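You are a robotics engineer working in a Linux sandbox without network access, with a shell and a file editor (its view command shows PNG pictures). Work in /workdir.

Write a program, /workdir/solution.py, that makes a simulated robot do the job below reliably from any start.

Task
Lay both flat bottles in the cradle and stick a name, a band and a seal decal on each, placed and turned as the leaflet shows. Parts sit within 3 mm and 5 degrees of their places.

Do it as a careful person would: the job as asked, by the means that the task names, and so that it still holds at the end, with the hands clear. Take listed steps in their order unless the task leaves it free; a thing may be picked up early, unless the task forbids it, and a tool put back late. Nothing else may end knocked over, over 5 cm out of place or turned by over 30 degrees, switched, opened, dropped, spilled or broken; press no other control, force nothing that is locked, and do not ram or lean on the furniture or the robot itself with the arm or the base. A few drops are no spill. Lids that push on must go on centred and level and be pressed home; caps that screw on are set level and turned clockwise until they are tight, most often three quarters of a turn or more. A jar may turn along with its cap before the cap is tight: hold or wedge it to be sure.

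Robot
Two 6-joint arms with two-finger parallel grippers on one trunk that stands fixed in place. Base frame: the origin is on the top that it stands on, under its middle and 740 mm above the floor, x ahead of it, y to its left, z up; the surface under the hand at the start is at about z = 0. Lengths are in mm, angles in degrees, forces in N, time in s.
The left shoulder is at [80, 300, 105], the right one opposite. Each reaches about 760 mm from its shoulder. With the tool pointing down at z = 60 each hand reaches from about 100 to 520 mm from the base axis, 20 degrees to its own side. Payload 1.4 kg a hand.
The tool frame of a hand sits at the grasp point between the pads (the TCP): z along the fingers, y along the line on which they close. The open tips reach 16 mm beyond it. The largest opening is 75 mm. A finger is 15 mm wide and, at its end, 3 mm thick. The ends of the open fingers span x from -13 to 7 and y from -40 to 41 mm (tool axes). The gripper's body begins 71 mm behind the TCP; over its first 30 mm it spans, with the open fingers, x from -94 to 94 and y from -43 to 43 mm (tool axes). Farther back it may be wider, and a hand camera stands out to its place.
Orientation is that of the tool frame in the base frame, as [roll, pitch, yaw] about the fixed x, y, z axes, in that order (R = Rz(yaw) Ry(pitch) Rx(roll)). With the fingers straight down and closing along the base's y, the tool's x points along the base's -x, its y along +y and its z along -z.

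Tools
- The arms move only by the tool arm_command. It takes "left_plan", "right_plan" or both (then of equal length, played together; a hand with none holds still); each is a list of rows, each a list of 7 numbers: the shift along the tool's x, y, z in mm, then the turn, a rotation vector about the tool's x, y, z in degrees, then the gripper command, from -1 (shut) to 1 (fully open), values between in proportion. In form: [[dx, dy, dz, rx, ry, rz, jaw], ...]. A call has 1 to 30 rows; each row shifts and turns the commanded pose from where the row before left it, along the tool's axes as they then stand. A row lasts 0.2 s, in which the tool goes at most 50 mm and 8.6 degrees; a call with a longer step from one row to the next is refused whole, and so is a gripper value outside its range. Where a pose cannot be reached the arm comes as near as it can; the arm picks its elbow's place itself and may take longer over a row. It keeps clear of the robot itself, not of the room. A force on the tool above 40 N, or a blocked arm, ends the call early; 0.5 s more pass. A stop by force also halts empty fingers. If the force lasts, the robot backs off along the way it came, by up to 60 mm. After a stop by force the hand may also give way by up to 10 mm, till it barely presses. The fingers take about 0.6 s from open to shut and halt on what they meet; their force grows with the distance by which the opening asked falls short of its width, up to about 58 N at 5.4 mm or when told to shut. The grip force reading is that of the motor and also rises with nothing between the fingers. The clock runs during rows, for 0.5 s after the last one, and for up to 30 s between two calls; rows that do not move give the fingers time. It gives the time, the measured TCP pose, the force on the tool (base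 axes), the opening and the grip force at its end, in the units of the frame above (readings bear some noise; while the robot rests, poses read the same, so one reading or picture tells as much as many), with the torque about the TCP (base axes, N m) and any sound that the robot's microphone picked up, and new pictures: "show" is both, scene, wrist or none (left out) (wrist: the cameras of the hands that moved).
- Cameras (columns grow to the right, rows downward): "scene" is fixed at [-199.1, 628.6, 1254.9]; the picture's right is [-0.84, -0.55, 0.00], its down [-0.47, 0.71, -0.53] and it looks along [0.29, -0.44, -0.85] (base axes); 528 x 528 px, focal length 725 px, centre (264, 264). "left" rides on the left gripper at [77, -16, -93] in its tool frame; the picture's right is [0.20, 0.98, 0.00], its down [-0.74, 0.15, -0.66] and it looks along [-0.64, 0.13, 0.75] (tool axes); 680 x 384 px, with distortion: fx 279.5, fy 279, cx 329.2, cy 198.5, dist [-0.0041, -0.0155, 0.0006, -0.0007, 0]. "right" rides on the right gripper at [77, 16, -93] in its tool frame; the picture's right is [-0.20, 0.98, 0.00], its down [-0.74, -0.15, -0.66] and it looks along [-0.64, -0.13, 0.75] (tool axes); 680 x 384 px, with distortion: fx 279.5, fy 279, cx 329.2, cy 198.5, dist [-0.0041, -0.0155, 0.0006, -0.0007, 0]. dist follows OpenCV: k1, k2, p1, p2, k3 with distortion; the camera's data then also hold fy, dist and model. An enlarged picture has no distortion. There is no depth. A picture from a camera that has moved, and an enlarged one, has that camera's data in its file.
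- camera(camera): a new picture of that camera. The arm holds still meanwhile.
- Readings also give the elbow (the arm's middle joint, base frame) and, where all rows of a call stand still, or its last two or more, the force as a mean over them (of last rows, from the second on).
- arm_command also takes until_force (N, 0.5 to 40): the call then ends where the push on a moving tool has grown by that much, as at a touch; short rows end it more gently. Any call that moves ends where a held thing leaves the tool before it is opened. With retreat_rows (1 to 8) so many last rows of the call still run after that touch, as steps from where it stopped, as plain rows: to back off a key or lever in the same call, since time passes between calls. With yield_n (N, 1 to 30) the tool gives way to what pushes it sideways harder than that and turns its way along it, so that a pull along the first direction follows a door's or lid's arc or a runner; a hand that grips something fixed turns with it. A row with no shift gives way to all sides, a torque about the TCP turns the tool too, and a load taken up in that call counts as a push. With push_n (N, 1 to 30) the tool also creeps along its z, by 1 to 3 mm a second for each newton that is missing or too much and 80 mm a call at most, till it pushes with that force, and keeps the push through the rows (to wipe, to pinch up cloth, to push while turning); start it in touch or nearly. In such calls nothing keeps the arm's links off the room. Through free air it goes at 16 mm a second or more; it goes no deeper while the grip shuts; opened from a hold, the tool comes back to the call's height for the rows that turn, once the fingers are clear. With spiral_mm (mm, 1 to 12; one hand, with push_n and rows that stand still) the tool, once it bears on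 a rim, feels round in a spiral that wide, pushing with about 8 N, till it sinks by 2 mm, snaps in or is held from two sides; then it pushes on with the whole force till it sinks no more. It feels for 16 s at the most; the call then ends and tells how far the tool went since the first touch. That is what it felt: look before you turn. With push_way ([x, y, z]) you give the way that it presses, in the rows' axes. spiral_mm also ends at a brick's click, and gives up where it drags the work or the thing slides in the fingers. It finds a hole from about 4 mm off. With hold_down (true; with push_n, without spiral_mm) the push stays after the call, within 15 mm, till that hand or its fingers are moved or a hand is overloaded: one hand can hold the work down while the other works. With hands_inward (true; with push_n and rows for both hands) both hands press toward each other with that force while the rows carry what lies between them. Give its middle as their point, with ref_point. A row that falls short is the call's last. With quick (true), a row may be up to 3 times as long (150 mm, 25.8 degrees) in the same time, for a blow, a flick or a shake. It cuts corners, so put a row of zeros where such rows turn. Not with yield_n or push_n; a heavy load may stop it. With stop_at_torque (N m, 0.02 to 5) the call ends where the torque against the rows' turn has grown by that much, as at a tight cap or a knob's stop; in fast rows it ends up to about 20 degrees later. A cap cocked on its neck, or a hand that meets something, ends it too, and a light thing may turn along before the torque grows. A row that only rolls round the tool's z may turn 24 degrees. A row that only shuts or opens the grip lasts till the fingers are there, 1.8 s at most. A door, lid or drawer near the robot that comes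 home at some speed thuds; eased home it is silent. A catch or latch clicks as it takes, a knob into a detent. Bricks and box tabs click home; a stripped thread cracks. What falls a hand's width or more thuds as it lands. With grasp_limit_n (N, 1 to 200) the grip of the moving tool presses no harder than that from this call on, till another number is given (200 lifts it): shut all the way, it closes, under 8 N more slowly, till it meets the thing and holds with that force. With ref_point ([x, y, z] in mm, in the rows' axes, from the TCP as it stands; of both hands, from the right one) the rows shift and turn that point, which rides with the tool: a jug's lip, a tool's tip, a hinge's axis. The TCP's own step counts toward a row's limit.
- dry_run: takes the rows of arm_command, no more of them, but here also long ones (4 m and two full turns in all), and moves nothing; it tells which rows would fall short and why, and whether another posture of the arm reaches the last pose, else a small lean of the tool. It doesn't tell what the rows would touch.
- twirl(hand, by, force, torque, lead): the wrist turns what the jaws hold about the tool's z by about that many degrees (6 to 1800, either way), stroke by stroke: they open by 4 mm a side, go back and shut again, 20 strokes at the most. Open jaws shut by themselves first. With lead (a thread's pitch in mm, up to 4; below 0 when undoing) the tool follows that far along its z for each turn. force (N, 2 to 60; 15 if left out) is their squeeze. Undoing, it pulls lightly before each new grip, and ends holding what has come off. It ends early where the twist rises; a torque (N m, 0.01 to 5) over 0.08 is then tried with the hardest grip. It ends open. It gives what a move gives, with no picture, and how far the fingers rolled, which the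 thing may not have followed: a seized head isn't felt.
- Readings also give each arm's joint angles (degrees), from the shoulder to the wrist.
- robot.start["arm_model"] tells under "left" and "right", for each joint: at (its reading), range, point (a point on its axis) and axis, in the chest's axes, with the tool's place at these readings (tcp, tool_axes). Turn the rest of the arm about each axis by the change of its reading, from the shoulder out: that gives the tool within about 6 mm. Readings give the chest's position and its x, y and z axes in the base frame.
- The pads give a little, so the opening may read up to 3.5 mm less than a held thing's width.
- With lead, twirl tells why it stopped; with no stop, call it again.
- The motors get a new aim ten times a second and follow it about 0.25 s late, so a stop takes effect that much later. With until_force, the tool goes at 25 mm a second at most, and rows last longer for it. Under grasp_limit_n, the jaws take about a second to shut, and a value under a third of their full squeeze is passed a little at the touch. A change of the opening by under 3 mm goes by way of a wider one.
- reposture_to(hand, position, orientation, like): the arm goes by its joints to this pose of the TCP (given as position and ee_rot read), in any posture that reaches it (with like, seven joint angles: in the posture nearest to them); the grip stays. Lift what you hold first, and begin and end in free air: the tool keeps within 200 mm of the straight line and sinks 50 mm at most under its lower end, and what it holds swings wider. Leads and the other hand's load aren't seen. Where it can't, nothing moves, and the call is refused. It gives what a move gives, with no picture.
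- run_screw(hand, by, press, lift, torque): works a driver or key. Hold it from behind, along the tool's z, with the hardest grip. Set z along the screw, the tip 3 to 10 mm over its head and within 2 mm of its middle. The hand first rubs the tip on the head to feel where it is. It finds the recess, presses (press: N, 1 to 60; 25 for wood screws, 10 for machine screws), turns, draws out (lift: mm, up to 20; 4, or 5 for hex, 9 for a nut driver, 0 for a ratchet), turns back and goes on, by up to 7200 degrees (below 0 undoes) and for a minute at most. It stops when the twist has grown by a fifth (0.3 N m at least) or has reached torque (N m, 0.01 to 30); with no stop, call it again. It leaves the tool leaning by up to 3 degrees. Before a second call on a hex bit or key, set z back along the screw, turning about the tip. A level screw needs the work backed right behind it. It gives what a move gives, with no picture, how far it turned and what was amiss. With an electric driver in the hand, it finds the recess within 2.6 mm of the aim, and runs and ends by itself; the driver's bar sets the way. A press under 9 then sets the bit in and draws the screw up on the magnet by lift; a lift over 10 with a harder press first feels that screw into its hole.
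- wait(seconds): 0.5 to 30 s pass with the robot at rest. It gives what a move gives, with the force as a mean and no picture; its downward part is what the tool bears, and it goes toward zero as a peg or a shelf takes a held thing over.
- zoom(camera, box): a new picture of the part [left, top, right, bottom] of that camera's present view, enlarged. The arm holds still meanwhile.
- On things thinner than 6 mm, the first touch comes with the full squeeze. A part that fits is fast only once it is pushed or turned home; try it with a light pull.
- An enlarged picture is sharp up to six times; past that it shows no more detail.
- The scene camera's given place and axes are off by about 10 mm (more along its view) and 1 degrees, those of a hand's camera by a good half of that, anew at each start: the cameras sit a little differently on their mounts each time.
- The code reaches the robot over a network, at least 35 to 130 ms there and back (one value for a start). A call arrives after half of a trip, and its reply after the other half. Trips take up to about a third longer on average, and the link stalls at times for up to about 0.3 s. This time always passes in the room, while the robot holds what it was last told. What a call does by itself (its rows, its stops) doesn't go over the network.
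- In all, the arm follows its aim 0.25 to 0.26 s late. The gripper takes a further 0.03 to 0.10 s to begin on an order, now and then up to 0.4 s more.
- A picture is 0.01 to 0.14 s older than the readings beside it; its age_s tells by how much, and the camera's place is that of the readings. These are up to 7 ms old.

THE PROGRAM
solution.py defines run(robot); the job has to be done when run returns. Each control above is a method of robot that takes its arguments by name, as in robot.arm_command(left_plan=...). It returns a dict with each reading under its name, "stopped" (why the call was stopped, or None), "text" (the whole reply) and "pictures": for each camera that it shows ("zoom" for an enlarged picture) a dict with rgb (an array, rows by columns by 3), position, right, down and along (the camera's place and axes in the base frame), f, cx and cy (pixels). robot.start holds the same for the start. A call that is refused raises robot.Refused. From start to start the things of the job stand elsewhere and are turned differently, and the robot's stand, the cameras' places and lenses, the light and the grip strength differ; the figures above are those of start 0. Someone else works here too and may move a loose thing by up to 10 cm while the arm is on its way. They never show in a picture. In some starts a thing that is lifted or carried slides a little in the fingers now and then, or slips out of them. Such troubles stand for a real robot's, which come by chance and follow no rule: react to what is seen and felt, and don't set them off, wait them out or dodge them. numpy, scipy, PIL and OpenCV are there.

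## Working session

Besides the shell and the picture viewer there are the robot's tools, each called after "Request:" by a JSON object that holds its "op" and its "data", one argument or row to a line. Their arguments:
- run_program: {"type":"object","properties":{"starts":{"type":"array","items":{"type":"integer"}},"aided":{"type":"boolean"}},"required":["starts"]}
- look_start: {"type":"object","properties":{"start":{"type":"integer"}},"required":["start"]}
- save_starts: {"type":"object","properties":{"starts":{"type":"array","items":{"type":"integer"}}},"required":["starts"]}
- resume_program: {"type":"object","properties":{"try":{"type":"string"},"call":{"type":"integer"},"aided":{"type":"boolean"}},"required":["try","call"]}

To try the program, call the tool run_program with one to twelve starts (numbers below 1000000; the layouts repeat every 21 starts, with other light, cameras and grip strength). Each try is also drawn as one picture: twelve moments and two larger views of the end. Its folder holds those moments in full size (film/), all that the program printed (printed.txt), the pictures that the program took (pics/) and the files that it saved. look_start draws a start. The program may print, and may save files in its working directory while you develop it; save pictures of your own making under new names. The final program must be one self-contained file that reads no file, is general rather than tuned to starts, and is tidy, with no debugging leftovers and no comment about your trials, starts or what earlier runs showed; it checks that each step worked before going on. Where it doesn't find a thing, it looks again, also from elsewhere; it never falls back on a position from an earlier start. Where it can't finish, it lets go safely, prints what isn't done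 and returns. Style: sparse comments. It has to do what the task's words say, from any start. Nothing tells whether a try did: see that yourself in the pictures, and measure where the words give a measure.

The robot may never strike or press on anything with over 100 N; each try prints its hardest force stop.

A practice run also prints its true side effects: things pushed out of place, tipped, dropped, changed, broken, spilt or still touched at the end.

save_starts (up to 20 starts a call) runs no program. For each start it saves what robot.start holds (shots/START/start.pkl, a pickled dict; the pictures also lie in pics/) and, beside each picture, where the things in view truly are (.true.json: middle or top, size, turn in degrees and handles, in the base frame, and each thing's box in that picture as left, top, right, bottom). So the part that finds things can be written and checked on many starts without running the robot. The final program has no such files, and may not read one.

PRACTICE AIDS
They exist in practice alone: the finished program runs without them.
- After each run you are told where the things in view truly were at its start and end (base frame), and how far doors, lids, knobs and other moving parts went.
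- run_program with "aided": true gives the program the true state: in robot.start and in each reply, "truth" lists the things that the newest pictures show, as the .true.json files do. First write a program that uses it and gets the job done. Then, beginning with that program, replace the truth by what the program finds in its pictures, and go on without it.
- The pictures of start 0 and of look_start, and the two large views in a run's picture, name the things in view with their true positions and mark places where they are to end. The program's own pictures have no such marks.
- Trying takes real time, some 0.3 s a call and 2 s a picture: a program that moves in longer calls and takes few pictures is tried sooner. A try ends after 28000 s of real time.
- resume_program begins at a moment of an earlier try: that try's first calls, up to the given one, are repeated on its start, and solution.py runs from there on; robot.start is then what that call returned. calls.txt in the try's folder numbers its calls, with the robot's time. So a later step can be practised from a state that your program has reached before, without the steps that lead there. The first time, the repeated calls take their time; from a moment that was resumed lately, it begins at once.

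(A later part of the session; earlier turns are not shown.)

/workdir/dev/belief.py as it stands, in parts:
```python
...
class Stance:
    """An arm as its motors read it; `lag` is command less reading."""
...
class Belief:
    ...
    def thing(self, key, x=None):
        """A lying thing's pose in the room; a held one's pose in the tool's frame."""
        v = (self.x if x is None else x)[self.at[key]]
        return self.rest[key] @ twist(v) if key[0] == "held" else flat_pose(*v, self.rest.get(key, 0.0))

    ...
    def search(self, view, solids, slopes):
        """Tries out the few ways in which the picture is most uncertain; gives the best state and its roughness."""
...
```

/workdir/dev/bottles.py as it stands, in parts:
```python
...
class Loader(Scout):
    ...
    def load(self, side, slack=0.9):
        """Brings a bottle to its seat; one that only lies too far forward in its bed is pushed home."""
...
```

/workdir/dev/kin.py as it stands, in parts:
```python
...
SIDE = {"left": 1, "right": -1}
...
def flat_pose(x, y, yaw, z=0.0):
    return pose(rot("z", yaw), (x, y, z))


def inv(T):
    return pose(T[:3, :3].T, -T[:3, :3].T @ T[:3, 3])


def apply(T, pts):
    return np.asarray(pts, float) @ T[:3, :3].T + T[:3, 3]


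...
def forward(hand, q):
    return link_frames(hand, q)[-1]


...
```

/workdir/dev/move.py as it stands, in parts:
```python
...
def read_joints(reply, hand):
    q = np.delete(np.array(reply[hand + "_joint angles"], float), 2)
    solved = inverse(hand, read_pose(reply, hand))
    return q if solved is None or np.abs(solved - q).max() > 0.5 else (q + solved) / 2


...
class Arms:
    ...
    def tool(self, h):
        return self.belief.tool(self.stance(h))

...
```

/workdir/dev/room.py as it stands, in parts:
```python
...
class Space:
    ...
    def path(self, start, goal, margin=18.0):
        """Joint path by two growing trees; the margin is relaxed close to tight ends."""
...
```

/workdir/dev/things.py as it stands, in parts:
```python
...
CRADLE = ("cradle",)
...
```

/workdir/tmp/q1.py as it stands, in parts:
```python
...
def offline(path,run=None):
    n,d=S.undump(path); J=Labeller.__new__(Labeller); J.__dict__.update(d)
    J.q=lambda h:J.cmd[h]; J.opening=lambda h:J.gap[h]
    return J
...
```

```bash
cd /workdir && cat dev/decals.py dev/bottles.py
```

```text
# ---------------------------------------------------------------- the decals

DABS = {"name": [(0, 0), (14, 0), (26, 0), (-14, 0), (-26, 0)],
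        "band": [(0, 0), (10, 0), (18, 0), (-10, 0), (-18, 0)],
        "seal": [(0, 0), (10, 0), (-10, 0), (0, 8), (0, -8)]}


class Labeller(Mover):
    """Peels the decals off their feeders and sticks them on."""

    def __init__(self, robot):
        super().__init__(robot)
        self.prints = {}

    def close_up(self, h, T, kind, margin):
        return self.shoot(h, patch(T, DECALS[kind].length / 2 + margin, DECALS[kind].width / 2 + margin, 0))

    def learn(self, side):
        """Takes the look of a feeder's decals while they are still untouched."""
        key, places, decals = ("feeder", side), [], [(kind, side) for kind in DECALS]
        for _ in range(3):
            h = self.locate(key, away=places).stance.hand
            view = self.shoot(h, patch(self.on_feeder(decals[0]), 40, 68, 0))
            self.update(view, [key])
            for decal in decals:
                look = Print(decal[0], view, inv(self.belief.camera(view)) @ self.on_feeder(decal))
                note("print", decal, round(look.quality, 1))
                if decal not in self.prints or look.quality > self.prints[decal].quality:
                    self.prints[decal] = look
            if min(self.prints[decal].quality for decal in decals) > 6:
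                return
            places.append(view.told[:3, 3])

    def measure(self, view, decal, place, **options):
        found = self.prints[decal].find(view, inv(self.belief.camera(view)) @ place, **options)
        note("measure", view.stance.hand[0], decal, round(found[0], 2), found[1], round(found[2], 1), "true", relative(self, decal), truth(self, decal[0]))
        return found

    def gauge(self, h, decal, **options):
        """Measures a decal against its bottle, both in one enlarged picture."""
        key = ("bottle", decal[1])
        self.belief.loosen(key, (2.0, 0.4, 0.4))
        view = self.shoot(h, self.extent(key))
        self.update(view, [key])
        return self.measure(view, decal, self.on_bottle(decal), **options)

    def find_on_feeder(self, decal):
        side, places = self.slots[decal][0], []
        for reach in (9, 20, 30):
            view = self.locate(("feeder", side), away=places)
            close = self.close_up(view.stance.hand, self.on_feeder(decal), decal[0], reach + 3)
            score, offset, _ = self.measure(close, decal, self.on_feeder(decal), reach=reach)
            if score > 0.55:
                if np.abs(offset).max() > 1.2:
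                    self.slots[decal] = side, self.slots[decal][1] @ flat_pose(*offset)
                return
            places.append(view.told[:3, 3])
        del self.slots[decal]
        raise Trouble("the decal is no longer on its feeder")

    def peel(self, decal, pinch):
        """Scoops up the overhanging flap and pulls the decal off. Gives the fingertips' distance from the fold."""
        h, kind, key, pitch = pinch.hand, decal[0], ("feeder", self.slots[decal][0]), pinch.pick
        gaps, way = scoop_path(kind, pitch, pinch.skew)

        def at(tip):
            return pinch_pose(fold_frame(self.on_feeder(decal), kind), pinch, pitch, *tip, self.gap[h])

        def still_there(reach=3):
            place = self.on_feeder(decal)
            return self.measure(self.close_up(h, place, kind, 12), decal, place, reach=reach)[0]

        self.park(OTHER[h])
        self.grip(h, gaps[0])
        self.travel_to(h, at(way[0] + 22 * ray(pitch) + (0, 10)))
        for tip in (way[0] + 22 * ray(pitch), way[0]):
            if not self.expect(h, key) and still_there() < 0.5:
                raise Trouble("the feeder isn't where it was")
            self.reach(h, at(tip), 4, 1.2, 4)
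        self.update(self.shoot(h))
        self.reach(h, at(way[1]), 2, 1.2)
        for gap in gaps[1:]:
            self.glide(h, [at(tip) for tip in way[2 if gap == gaps[1] else -1:]], 2)
            self.settle(h, at(way[-1]), 1.1, 8, (0.4, 1, 0.5))
            self.spy("ready", decal, h)
            self.grip(h, gap, grasp_limit_n=6)
        self.grip(h, 0, grasp_limit_n=200)
        self.spy("shut", decal, h)
        tip = apply(inv(fold_frame(self.on_feeder(decal), kind)) @ self.tool(h), TIP)[[0, 2]]
        stand, rest = float(tip @ ray(pitch)), DECALS[kind].length - DECALS[kind].flap
        note("stand", tip, stand)
        arc = [tip + ((1, 0) + ray(pitch * t)) * (0.4 * rest, rest) for t in (0.25, 0.5, 0.75, 1)]
        self.glide(h, [at(tip) for tip in arc + [arc[-1] + (0, 15)]], 3)
        self.spy("peeled", decal, h)
        if np.linalg.norm(tip_error(self.tool(h), at(arc[-1] + (0, 15)))[:3]) > 9:
            self.glide(h, [at(arc[1])], 3)
            self.grip(h, gaps[0])
            raise Trouble("the decal doesn't come off")
        if still_there(14) > 0.5:
            raise Trouble("the decal stayed on the feeder")
        out = inv(at((0, 0)))[:3, :3] @ self.on_feeder(decal)[:3, :3] @ rot("y", pitch)[:, 0]
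        self.holding[h] = decal, np.array([(*(TIP + out * s), 13) for s in np.arange(8, DECALS[kind].length - 12, 12)])
        return stand

    def lay(self, decal, pinch, stand):
        """Draws the decal down from its far end, lifting it again until it lies right, and lets go of it."""
        h, kind, pitch, aim, trail = pinch.hand, decal[0], pinch.lay, np.eye(4), np.zeros(6)
        arc, rise, eyes = fold_path(kind, pitch, stand), fold_path(kind, pitch, stand, -1), [h]

        def at(tip):
            return pinch_pose(fold_frame(self.on_bottle(decal) @ aim, kind), pinch, pitch, *tip, 0)

        def post_lookout(away=()):
            poses = [at(tip) for tip in (arc[0], arc[-1] + (0, 22), (-DECALS[kind].flap - 6, 25))]
            cost, eye, q = self.lookout(decal, h, poses, away)
            note("lookout", cost)
            if cost < 130 + 80 * len(away):
                self.travel(eye, q, False)
                self.update(self.shoot(eye))
                eyes[:] = eye, h

        def observe():
            for attempt in range(3):
                for eye in eyes:
                    found = self.gauge(eye, decal, held=True, reach=9 + 4 * attempt)
                    if found[0] > (0.6, 0.5, 0.4)[attempt]:
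                        return found[1:]
                post_lookout([(self.tool(eyes[0]) @ self.belief.mount(eyes[0]))[:3, 3]])
            raise Trouble("the decal can't be seen on the bottle")

        self.travel_to(h, at(arc[-1] + (0, 22)))
        post_lookout()
        for z in (10, 3):
            self.update(self.shoot(h))
            self.reach(h, at(arc[-1] + (0, z)), 4, 1.5, 3)
        self.glide(h, [at(tip) for tip in arc[:1:-1]], 2.5)
        for attempt in range(10):
            self.update(self.shoot(h))
            self.settle(h, at(arc[2]), 0.7, 6)
            self.glide(h, [at(arc[1]), at(arc[0] - (0, 0.5))], 2)
            for _ in range(3):
                if self.bear(h, 5) > 3 or tip_error(self.tool(h), at(arc[0]))[2] > 6:
                    break
            self.ease(h)
            offset, height = observe()
            if math.hypot(*offset[:2]) < 1 + 0.1 * attempt and abs(offset[2]) < 2 + 0.15 * attempt or attempt == 9:
                break
            now = inv(self.on_bottle(decal)) @ self.tool(h) @ inv(at(arc[0])) @ self.on_bottle(decal) @ aim
            note("now", untwist(now), "aim", untwist(aim))
            lift = [shifted(self.tool(h), *(at(tip) - at(arc[0]))[:3, 3]) for tip in (*rise[1:], rise[-1] + (0, 5))]
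            now = flat_pose(*now[:2, 3], yaw_of(now), np.clip(now[2, 3] + 0.5, -4, 2))
            trail = (trail + untwist(inv(aim) @ now) * (1, 1, 0, 0, 0, 1)) / 2
            aim = inv(flat_pose(*offset)) @ now @ twist(-trail)
            self.glide(h, lift + [at(tip) for tip in (arc[-1] + (0, 4), *arc[:1:-1])], 3)
        snapshot(self, "letgo", decal, pinch, offset, height)
        self.finish(decal, pinch, flat_pose(*offset), height)

    def finish(self, decal, pinch, offset, height):
        """Lets go while the free hand holds the decal down, since the glue on the lower finger can drag it away."""
        h, free, spot = pinch.hand, OTHER[pinch.hand], (0.9 * DECALS[decal[0]].flap, 0)
        R = self.choose_pin(h, self.on_bottle(decal) @ offset, spot, DECALS[decal[0]].flap)
        if R is None:
            return self.let_go(decal, pinch, self.on_bottle(decal) @ offset, height)
        self.grip(free, 0)
        self.travel_to(free, standoff(dab_pose(self.on_bottle(decal) @ offset, R, spot)), False)
        self.update(self.shoot(free))
        down = dab_pose(self.on_bottle(decal) @ offset, R, spot)
        self.reach(free, shifted(down, z=7), 4, 1.2, 4)
        self.dab(free, down, 10)
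        self.spy("pinned", decal, h)
        self.let_go(decal, pinch, self.on_bottle(decal) @ offset, height)
        self.ease(free)
        self.glide(free, [shifted(self.tool(free), z=7), standoff(down)], 5)

    def cramp(self, h, T):
        """How near the command for pressing at a pose comes to the mast, which the robot would refuse."""
        balls = arm_balls(h, bearing(h, self.belief.joints(h, T), (0, 0, -12)), hand_balls(h, 0))
        return 2 * max(0, 30 - ball_gaps(balls[2:], MAST).min())

    def choose_pin(self, h, place, spot, flap):
        """How to turn the free hand so that it can press a spot of the decal that hand h holds and then leaves."""
        free, mine, options = OTHER[h], hand_balls(OTHER[h], 0), []
        ends = self.tool(h), shifted(self.tool(h), *place[:3, :3] @ (-flap, 0, 25))
        holder = np.concatenate([placed(T, hand_balls(h, 13)) for T in ends])
        for lean, toward, roll in itertools.product(range(0, 50, 12), range(0, 360, 30), range(0, 360, 30)):
            R = rot("z", toward) @ rot("y", lean) @ rot("z", roll - toward) @ rot("y", 180)
            poses = dab_pose(place, R, spot, 2), standoff(dab_pose(place, R, spot))
            gaps = np.min([ball_gaps(placed(T, mine), holder) for T in poses], 0)
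            near = min(gaps[:-N_TIP].min(), gaps.min() + 7)
            room = joint_room(inverse(free, poses[0]))
            if near > 8 and room > 3 and (lean or not toward):
                strain = self.strain(free, [(T, 0) for T in poses], other=self.body(h) - (0, 0, 0, 12))
                if strain is not None:
                    strain += 2 * self.cramp(free, poses[0])
                    options.append((0.4 * lean + 0.5 * strain + max(20 - near, 0) + max(15 - room, 0), len(options), R,
                                    (lean, toward, roll, near, room, strain)))
        note("pin", len(options), options and min(options)[::3])
        return min(options)[2] if options else None

    def let_go(self, decal, pinch, place, height):
        """Lowers the flap on the finger that its glue clings to, and draws that finger off level with the bottle."""
        h, flap, frame, along = pinch.hand, DECALS[decal[0]].flap, fold_frame(place, decal[0]), ray(pinch.lay)
        T, low = self.tool(h), skim_height(pinch.lay, pinch.skew)
        tip = apply(inv(frame) @ T, TIP)[[0, 2]]
        depth = np.clip(flap - (tip - (0, np.clip(height, 0, 3))) @ along, 3, flap - 2)
        flattest = math.degrees(math.asin(min((low + depth * along[1]) / flap, 1)))
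        wide = np.clip(depth * math.tan(math.radians(min(pinch.lay - flattest, 65))) + 4, 9, 13)
        start = tip + along[::-1] * (-wide / 2, wide / 2)
        way = [(flap + 1) * ray(angle) - depth * along for angle in np.linspace(pinch.lay - 20, flattest, 3)]
        way = np.minimum.accumulate([start] + [np.maximum(p, (-99, low)) for p in way + [(-flap - 4, low)]])[1:]
        note("let go", tip, round(depth, 1), round(flattest), round(wide), start, way.round(1).tolist())

        def at(lower):
            x, z = lower - start
            return shifted(T, *frame[:3, :3] @ (x, 0, z))

        self.spy("down", decal, h)
        self.grip(h, wide)
        self.holding.pop(h, None)
        self.spy("open", decal, h)
        if not self.glide(h, [at(p) for p in way], 1):
            self.glide(h, [at(way[-1])], 1)
        self.spy("off", decal, h)
        self.glide(h, [at(way[-1] + (-2, 4)), at(way[-1] + (-2, 25))], 3)

    def choose_dab(self, decal):
        options = []
        for h, yaw, lean, tip in itertools.product(SIDE, range(0, 360, 90), (0, -12, 12, -24, 24, -36, 36), (0, -15, 15)):
            R = rot("z", yaw_of(self.on_bottle(decal)) + yaw) @ rot("x", lean) @ rot("y", 180 + tip)
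            cost = 0.6 * abs(lean) + abs(tip) + 15 * (yaw % 180 == 0) + 10 * (np.abs(self.q(h) - PARK).max() < 5)
            if not options or cost < min(options)[0]:
                spots = DABS[decal[0]]
                steps = [(dab_pose(self.on_bottle(decal), R, spot, z), 0) for spot in spots[2::2] for z in (2, 25)]
                strain = self.strain(h, steps)
                if strain is not None:
                    options.append((cost + strain + max(self.cramp(h, T) for T, _ in steps), len(options), h, R))
        if not options:
            raise Trouble("no hand can press the decal on")
        return min(options)[2:]

    def dab(self, h, down, newtons):
        """Comes down from above to a pose, deeper if need be, and stays there pressing."""
        for depth in (0.5, 2.5, 4.5):
            rise = max(0, down[2, 3] + 7 - self.tool(h)[2, 3])
            self.glide(h, [shifted(self.tool(h), z=rise), shifted(down, z=7), shifted(down, z=-depth)], 3)
            if self.bear(h, newtons) > 0.58 * newtons:
                return True
            self.ease(h)
        return False

    def press(self, decal):
        h, R = self.choose_dab(decal)
        note("dab", h, R[:, 2], R[:, 1])
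        self.park(OTHER[h])
        self.grip(h, 0)
        self.travel_to(h, dab_pose(self.on_bottle(decal), R, (0, 0), 25))
        self.update(self.shoot(h))
        for spot in DABS[decal[0]]:
            if not self.dab(h, dab_pose(self.on_bottle(decal), R, spot), 12):
                raise Trouble("the decal couldn't be pressed on")
            self.ease(h)
        self.glide(h, [shifted(self.tool(h), z=30)], 5)

    def inspect(self, decal):
        """The decal's distance from its place and its turn, or None if it isn't seen there."""
        places = []
        for _ in range(3):
            view = self.locate(("bottle", decal[1]), away=places)
            score, (x, y, turn), _ = self.gauge(view.stance.hand, decal)
            if score > 0.6:
                return math.hypot(x, y), abs(turn)
            places.append(view.told[:3, 3])
        return None

    def fetch(self, decal, failed):
        """Picks a decal up, if possible in a way that hasn't failed yet. Gives also where it lay."""
        self.find_on_feeder(decal)
        lays = [(least + 25 * failed.count(pinch[:3]), extra + 25 * failed.count(pinch[:3]), pinch)
                for least, extra, pinch in self.ways_to_lay(decal)]
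        cost, pinch = self.choose_pinch(decal, sorted(lays))
        if pinch is None:
            self.present(self.slots[decal][0])
            raise Trouble("no hand can carry it there")
        note(decal, cost, pinch)
        failed.append(pinch[:3])
        stand, source = self.peel(decal, pinch), self.on_feeder(decal)
        del self.slots[decal]
        return pinch, stand, source

    def give_up(self, decal, pinch, stand, source):
        """Lays a decal back where it came from."""
        arc, frame = fold_path(decal[0], pinch.pick, stand, 0), fold_frame(source, decal[0])
        way = [pinch_pose(frame, pinch, pinch.pick, *tip, 0) for tip in (arc[-1] + (0, 22), *arc[::-1])]
        try:
            self.travel_to(pinch.hand, way[0])
            self.glide(pinch.hand, way, 3)
            self.let_go(decal, pinch._replace(lay=pinch.pick), source, 0)
        finally:
            self.holding.clear()

    def stick(self, decal):
        failed, pinch, reason = [], None, "it isn't to be seen on the bottle"
        self.load(decal[1], 1.2)
        for _ in range(8):
            try:
                if decal in self.slots:
                    pinch, stand, source = self.fetch(decal, failed)
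                if self.holding:
                    self.lay(decal, pinch, stand)
                if not self.inspect(decal):
                    break
                return self.press(decal)
            except Trouble as trouble:
                note("TROUBLE", decal, trouble)
                reason = trouble
                self.free_hands()
                if pinch:
                    pinch = pinch._replace(lay=min(pinch.lay + 5, 90))
        if self.holding:
            self.give_up(decal, pinch, stand, source)
        raise Trouble(reason)

    def spy(self, *a):
        pass


# ---------------------------------------------------------------- the job

def attempt(job, what, step, *arguments):
    try:
        return step(*arguments)
    except (Trouble, job.robot.Refused) as trouble:
        print("Trouble with %s: %s" % (what, trouble))
        job.free_hands()


def work(job):
    """Does the job; gives what a last look finds undone."""
    job.survey()
    for side in SIDE:
        job.learn(side)
    loaded = [side for side in SIDE if attempt(job, "the %s bottle" % side, job.load, side)]
    checkpoint(job, "bottles")
    for side in loaded:
        attempt(job, "the %s feeder" % side, job.present, side)
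    checkpoint(job, "feeders")
    for decal in itertools.product(DECALS, loaded):
        attempt(job, "the %s %s" % decal[::-1], job.stick, decal)
        checkpoint(job, "".join(decal))
    undone = ["the %s feeder isn't back in its place" % key[1] for key in list(job.homes)
              if not attempt(job, "the %s feeder" % key[1], job.put_back, key)]
    for side in SIDE:
        if side not in loaded or not attempt(job, "the %s bottle" % side, job.load, side, 1.1):
            undone.append("the %s bottle isn't seated in the cradle" % side)
        for kind in DECALS:
            error = attempt(job, "the %s %s" % (side, kind), job.inspect, (kind, side))
            if not error or error[0] > 3 or error[1] > 5:
                undone.append("the %s %s isn't in its place" % (side, kind))
    return undone


def finish_job(job):
    try:
        undone = work(job)
    except (Trouble, job.robot.Refused) as trouble:
        undone = ["no bottle is laid or labelled, since %s" % trouble]
    for h in SIDE:
        attempt(job, "the %s arm" % h, job.park, h)
    print("Not done: %s." % "; ".join(undone) if undone else "Both bottles lie in the cradle with their three decals.")


# ---------------------------------------------------------------- the bottles

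BOTTLE_BALLS = np.array([(x, y, 17, 19) for x in range(-72, 60, 22) for y in (-13, 13)] + [(75, 0, 17, 16)], float)


class Loader(Scout):
    """Lays the bottles in the cradle."""

    def seat_error(self, side):
        D = inv(self.seat(side)) @ self.belief.thing(("bottle", side))
        return np.r_[D[:3, 3], yaw_of(D)]

    def seated(self, side, slack=1.0):
        self.locate(("bottle", side))
        note("seat error", side, self.seat_error(side))
        return (np.abs(self.seat_error(side)) < np.array([2, 2, 1, 2]) * slack).all()

    def load(self, side, slack=0.9):
        """Brings a bottle to its seat; one that only lies too far forward in its bed is pushed home."""
        key, failed = ("bottle", side), []
        for attempt in range(7):
            try:
                if self.seated(side, slack + attempt / 15):
                    return True
                grasp, source = self.choose_grasp(key, self.seat(side), failed), self.belief.thing(key)
                bedded = (np.abs(self.seat_error(side) - (7, 0, 0, 0)) < (10, 3, 1, 3)).all()
                try:
                    self.take_bottle(key, grasp)
                    if not bedded:
                        self.carry(grasp.hand, lambda: self.seat(side), self.check_hold)
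                    self.set_down(key, grasp.hand, self.seat(side))
                except Trouble as trouble:
                    note("TROUBLE", trouble)
                    failed.append(grasp)
                    if grasp.hand in self.holding and self.opening(grasp.hand) > 50:
                        self.carry(grasp.hand, lambda: source, lambda h: None)
                        self.set_down(key, grasp.hand, source)
                    raise
            except Trouble as trouble:
                note("TROUBLE", trouble)
                self.free_hands()
        raise Trouble("it won't lie in the cradle")

    def take_bottle(self, key, grasp):
        h, held = grasp.hand, ("held", grasp.hand)

        def goal(z=0.0):
            return shifted(self.grasp_pose(self.belief.thing(key), grasp), z=z)

        self.park(OTHER[h])
        self.grip(h, 75)
        self.travel_to(h, goal(HOVER))
        for height in (HOVER, HOVER, 0):
            self.reach(h, goal(height), 6, 1.5, 3)
            if not self.confirm(self.shoot(h), key):
                raise Trouble("the bottle isn't where it was")
        if self.reach(h, goal(), 4, 1.5, 4) > 4:
            raise Trouble("the hand doesn't get down to the bottle")
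        self.grip(h, 0, grasp_limit_n=200)
        if not 52 < self.opening(h) < 61:
            raise Trouble("the bottle wasn't grasped")
        seen, aimed = inv(self.tool(h)) @ self.belief.thing(key), inv(self.grasp_pose(np.eye(4), grasp))
        x, _, z = (inv(aimed) @ seen)[:3, 3]
        self.belief.rest[held] = aimed @ pose(None, (x, 0, z))
        self.belief.set(held, (1.5, 0.4, 1.5, 0.6, 1.5, 0.6))
        self.belief.rest[key] = 0.0
        self.belief.forget(key)
        self.holding[h] = key, placed(self.belief.thing(held), BOTTLE_BALLS)

    def check_hold(self, h):
        """Looks where the bottle sits in the fingers, and where the hand is."""
        view, held = self.shoot(h), ("held", h)
        for slide in (0.5, 4, 10):
            if self.opening(h) < 50:
                break
            self.belief.loosen(held, (slide, 0.05, slide, 0.05, slide, 0.05))
            if held in self.update(view)[0]:
                note("held", self.belief.x[self.belief.at[held]])
                self.holding[h][1][:] = placed(self.belief.thing(held), BOTTLE_BALLS)
                return
        raise Trouble("the bottle isn't held as it should be")

    def carry(self, h, place, check):
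        """Lifts the held bottle and brings it to just above a place."""
        def goal(x, z):
            return place() @ pose(None, (x, 0, z)) @ inv(self.belief.thing(("held", h)))

        if not self.glide(h, [shifted(self.tool(h), z=HOVER)], 8):
            raise Trouble("the bottle couldn't be lifted")
        check(h)
        self.travel_to(h, goal(3, HOVER))
        for x, z, tol in ((3, HOVER - 10, 2), (3, 22, 0.9), (1, 3, 0.9)):
            check(h)
            self.reach(h, goal(x, z), 4, tol, 5)
        check(h)

    def set_down(self, key, h, place):
        """Lowers the held bottle, draws it back against the stop at its heel, and lets go."""
        B, held = self.belief, ("held", h)
        self.reach(h, place @ inv(B.thing(held)), 2, 0.8, 5)
        self.glide(h, [place @ pose(None, (-1.5, 0, 0)) @ inv(B.thing(held))], 1)
        T = self.tool(h) @ B.thing(held)
        self.grip(h, 75)
        del self.holding[h]
        B.forget(held)
        B.set(key, (1.5, 1.5, 1), (T[0, 3], T[1, 3], yaw_of(T)))
        B.rest[key] = float(place[2, 3])
        self.glide(h, [shifted(self.tool(h), z=HOVER)], 8)

    def free_hands(self):
        """Rises from wherever a step has failed; only a decal is kept hold of."""
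        for h in SIDE:
            if h in self.holding and self.holding[h][0][0] == "bottle":
                self.grip(h, 75)
                del self.holding[h]
                self.belief.forget(("held", h))
            for _ in range(6):
                if self.space(h).clearance(self.q(h)) > 15:
                    break
                try:
                    self.glide(h, [shifted(self.tool(h), z=12)], 6)
                except Trouble:
                    break
```

```bash
cd /workdir && cat tmp/q1.py; cat dev/devtools.py | head -130; python - <<'E'
import pickle,numpy as np
for s in range(0,20,2):
    d=pickle.load(open(f'shots/{s}/start.pkl','rb')); print(s,d['left_position'],d['right_position'],d['right_joint angles'])
E
```

```text
import sys; sys.path.insert(0,'/workdir')
import solution as S; S.OFFLINE=1
from solution import *
def offline(path,run=None):
    n,d=S.undump(path); J=Labeller.__new__(Labeller); J.__dict__.update(d)
    J.q=lambda h:J.cmd[h]; J.opening=lambda h:J.gap[h]
    return J
if __name__=='__main__':
    J=offline('runs/087_start42/sealright.pkl'); key=('feeder','right'); home=J.homes[key]; start=J.belief.thing(key)
    print(home[:2,3],yaw_of(home),start[:2,3],yaw_of(start))
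    print('start',J.choose_hold(key,[start],50),'home',J.choose_hold(key,[home],50))
    pl=stages(start,home); print([round(J.floor_gap(key,T),1) for T in pl])
    print(J.choose_hold(key,[start,between(start,home,.5),home],50))
    for k in J.things(): print(k,J.belief.x[J.belief.at[k]])


_log = []
_ctr = [None]


def note(*a):
    if __name__ == "builtins" or globals().get("OFFLINE"):
        return print(*a)
    with open("log.txt", "a") as f:
        print(_ctr[0].n if _ctr[0] else "", *a, file=f)
    if str(a[0]).startswith("TROUBLE"):
        print(_ctr[0].n if _ctr[0] else "", *a)


def overlay(E, v, reach=3):
    B = E.belief
    im = v.rgb[..., ::-1].copy()
    for s, p, n, uv in B.contours(v, [s for k in E.things(v.stance.hand) for s in E.solids(k)], B.x):
        off, st = find_edges(colour_map(v, s.colour), uv, n, reach, s.least)
        for u, o, t in zip(uv, off, st):
            cv2.circle(im, tuple((u * 16).round().astype(int)), 14, (0, 255, 0) if t > 0 and abs(o) < 1.1 else (0, 255, 255) if t > 0 else (255, 0, 255), -1, cv2.LINE_AA, 4)
    return im


def keep(name, rgb):
    import os
    os.makedirs("ov", exist_ok=True)
    cv2.imwrite("ov/%03d%s.jpg" % (_ctr[0].n if _ctr[0] else 0, name), np.clip(rgb, 0, 255).astype(np.uint8)[..., ::-1] if rgb.ndim == 3 else np.clip(rgb, 0, 255).astype(np.uint8))


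def _update(self, view, keys=None, _f=Eyes.update):
    out = _f(self, view, keys)
    if _ctr[0]:
        keep("", overlay(self, view)[..., ::-1])
    return out


Eyes.update = _update


def dump(name, obj):
    import pickle

    class P(pickle.Pickler):
        def persistent_id(self, o):
            return o.__name__ if isinstance(o, type) and o in (Belief, View, Stance, globals().get("Pinch"), globals().get("Grasp"), globals().get("Print"), globals().get("Hold"), globals().get("Push")) else None
    with open(name + ".pkl", "wb") as f:
        P(f).dump(obj)


def undump(path):
    import pickle

    class U(pickle.Unpickler):
        def persistent_load(self, n):
            return globals()[n]
    return U(open(path, "rb")).load()


class Counter:
    def __init__(self, robot, n=0):
        self._r, self.n, self.truth = robot, n, {}
        _ctr[0] = self

    def __getattr__(self, k):
        a = getattr(self._r, k)
        if k in ("start", "Refused"):
            return a

        def f(**kw):
            self.n += 1
            with open("args.txt", "a") as out:
                print(repr((self.n, k, kw)), file=out)
            r = a(**kw)
            self.truth = r.get("truth") or self.truth
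            return r
        return f


def checkpoint(job, name):
    job.reply = job.robot.wait(seconds=0.5)
    d = {k: v for k, v in job.__dict__.items() if k not in ("robot", "reply")}
    dump(name, (job.robot.n, d))
    note("CHECKPOINT", name, job.robot.n, "t", job.reply["t"])


def snapshot(job, name, *extra):
    if NOSNAP:
        return
    d = {k: v for k, v in job.__dict__.items() if k not in ("robot", "reply")}
    dump("%s_%d" % (name, job.robot.n), (job.robot.n, dict(d, extra=extra)))


def restore(cls, robot, path):
    n, d = undump(path)
    job = cls.__new__(cls)
    job.__dict__.update(d)
    job.robot, job.reply = Counter(robot, n), robot.start
    return job


def truth(job, word):
    return [(t["name"][:10], t["centre"], t["yaw"], t["tilt"]) for t in job.robot.truth if word in t["name"] and "carton" not in t["name"]]


def relative(job, decal):
    """True offset of a decal from its place on the bottle, in the decal's axes."""
    T = job.robot.truth
    b = [t for t in T if "bottle" in t["name"]]
    d = [t for t in T if decal[0] in t["name"] and "carton" not in t["name"]]
    if not b or not d:
        return None
    P = job.on_bottle(decal)[:2, 3]
    b, d = (min(l, key=lambda t: np.linalg.norm(t["centre"][:2] - P)) for l in (b, d))
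    D = inv(flat_pose(*b["centre"][:2], b["yaw"] + 90) @ flat_pose(DECALS[decal[0]].along, 0, DECALS[decal[0]].turn)) @ flat_pose(*d["centre"][:2], d["yaw"] + 90 * (decal[0] == "name"))
    return (D[:2, 3].round(1).tolist(), round(yaw_of(D)), d["centre"][2], d["tilt"]) if np.linalg.norm(D[:2, 3]) < 40 else None


np.set_printoptions(precision=2, suppress=True, linewidth=170)
NOSNAP=[]
0 [398.9, 294.7, 116.6] [388.0, -220.1, 121.7] [11.9, 25.7, 0.0, 74.0, 81.7, 89.4, 11.7]
2 [396.6, 294.8, 117.7] [398.2, -294.8, 122.6] [0.5, 25.7, 0.0, 73.7, 81.5, 89.3, 0.4]
4 [397.4, 294.5, 119.0] [395.2, -295.6, 124.2] [0.5, 25.8, 0.0, 73.3, 82.6, 89.4, 0.0]
6 [388.6, 219.7, 125.8] [398.6, -294.5, 125.6] [0.5, 25.3, 0.0, 73.5, 81.6, 89.3, 0.7]
8 [306.4, 295.3, 128.3] [392.6, -294.9, 129.3] [0.5, 25.0, 0.0, 73.3, 83.2, 89.4, 0.7]
10 [399.0, 294.2, 114.9] [394.9, -295.8, 128.1] [0.5, 25.8, 0.0, 72.4, 83.5, 89.2, -0.7]
12 [398.0, 294.7, 116.0] [399.4, -294.9, 121.2] [0.4, 26.0, 0.0, 73.6, 81.3, 89.4, 0.8]
14 [396.3, 294.2, 115.4] [398.4, -295.2, 120.7] [0.5, 26.0, 0.0, 73.7, 81.5, 89.5, 0.6]
16 [394.7, 295.3, 139.2] [398.3, -294.9, 120.6] [0.5, 26.1, 0.0, 73.6, 81.6, 89.4, 0.5]
18 [397.2, 295.1, 122.3] [397.9, -294.6, 120.4] [0.6, 26.1, 0.0, 73.7, 81.6, 89.4, 0.7]
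```

```bash
cd /workdir && cat > tmp/q12.py <<'E'
import sys; sys.path.insert(0,'tmp')
from q1 import *
import glob,re,os,pickle
best={}
for f in sorted(glob.glob('runs/*/*.pkl')):
    if os.path.basename(f) in ('bottles.pkl','sealright.pkl'):
        s=int(re.search(r'start(\d+)',f).group(1)); best[s]=f
L=[]
for s,f in best.items():
    try: B=offline(f).belief; C=B.thing(CRADLE)
    except Exception as e: continue
    if s%21==20 or s==81: continue
    y0=min((-60,-10,40),key=lambda y:abs(y-C[1,3])); G=flat_pose(165,y0,0)@inv(C)
    d=pickle.load(open(f'shots/{s%21}/start.pkl','rb'))
    L.append((s,B,G,{h:read_joints(d,h) for h in SIDE}))
def errs(h,qf,pt=(0,0,0)):
    return np.array([apply(G@B.tool(Stance(h,qf(q0[h]))),pt)-apply(forward(h,qf(q0[h])),pt) for s,B,G,q0 in L])
for h in SIDE:
    E=errs(h,lambda q:q); print(h,'own start',E.mean(0),E.std(0))
    print([ (s,*e.round(1).tolist()) for (s,*_),e in zip(L,E) if np.abs(e-E.mean(0)).max()>2])
    q=np.array([0.5,25.4,74,81.5,89.5,0.7]); E=errs(h,lambda _:q); print(h,'fixed',E.mean(0),E.std(0))
    r=least_squares(lambda v:(lambda E:(E-E.mean(0)).ravel())(errs(h,lambda _:v)),q); E=errs(h,lambda _:r.x); print(r.x,forward(h,r.x)[:3,3],E.mean(0),E.std(0))
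E
python tmp/q12.py
```

```text
left own start [-0.49 -0.56  0.35] [0.41 0.77 0.48]
[(78, -1.6, 2.7, -0.1)]
left fixed [-0.41 -0.59  0.4 ] [0.42 0.77 0.52]
[ 2.23 23.89 97.1  57.2  94.67  2.37] [391.69 298.83  30.5 ] [-0.29 -0.5   0.32] [0.37 0.6  0.34]
right own start [-0.53  0.93 -0.07] [0.42 0.74 0.73]
[(61, -0.1, 3.0, 0.1)]
right fixed [-0.5   0.86  0.02] [0.44 0.66 0.65]
[-0.37 23.38 93.25 61.62 90.97 -6.57] [ 394.26 -310.     49.71] [-0.52  0.89  0.25] [0.38 0.49 0.41]
```

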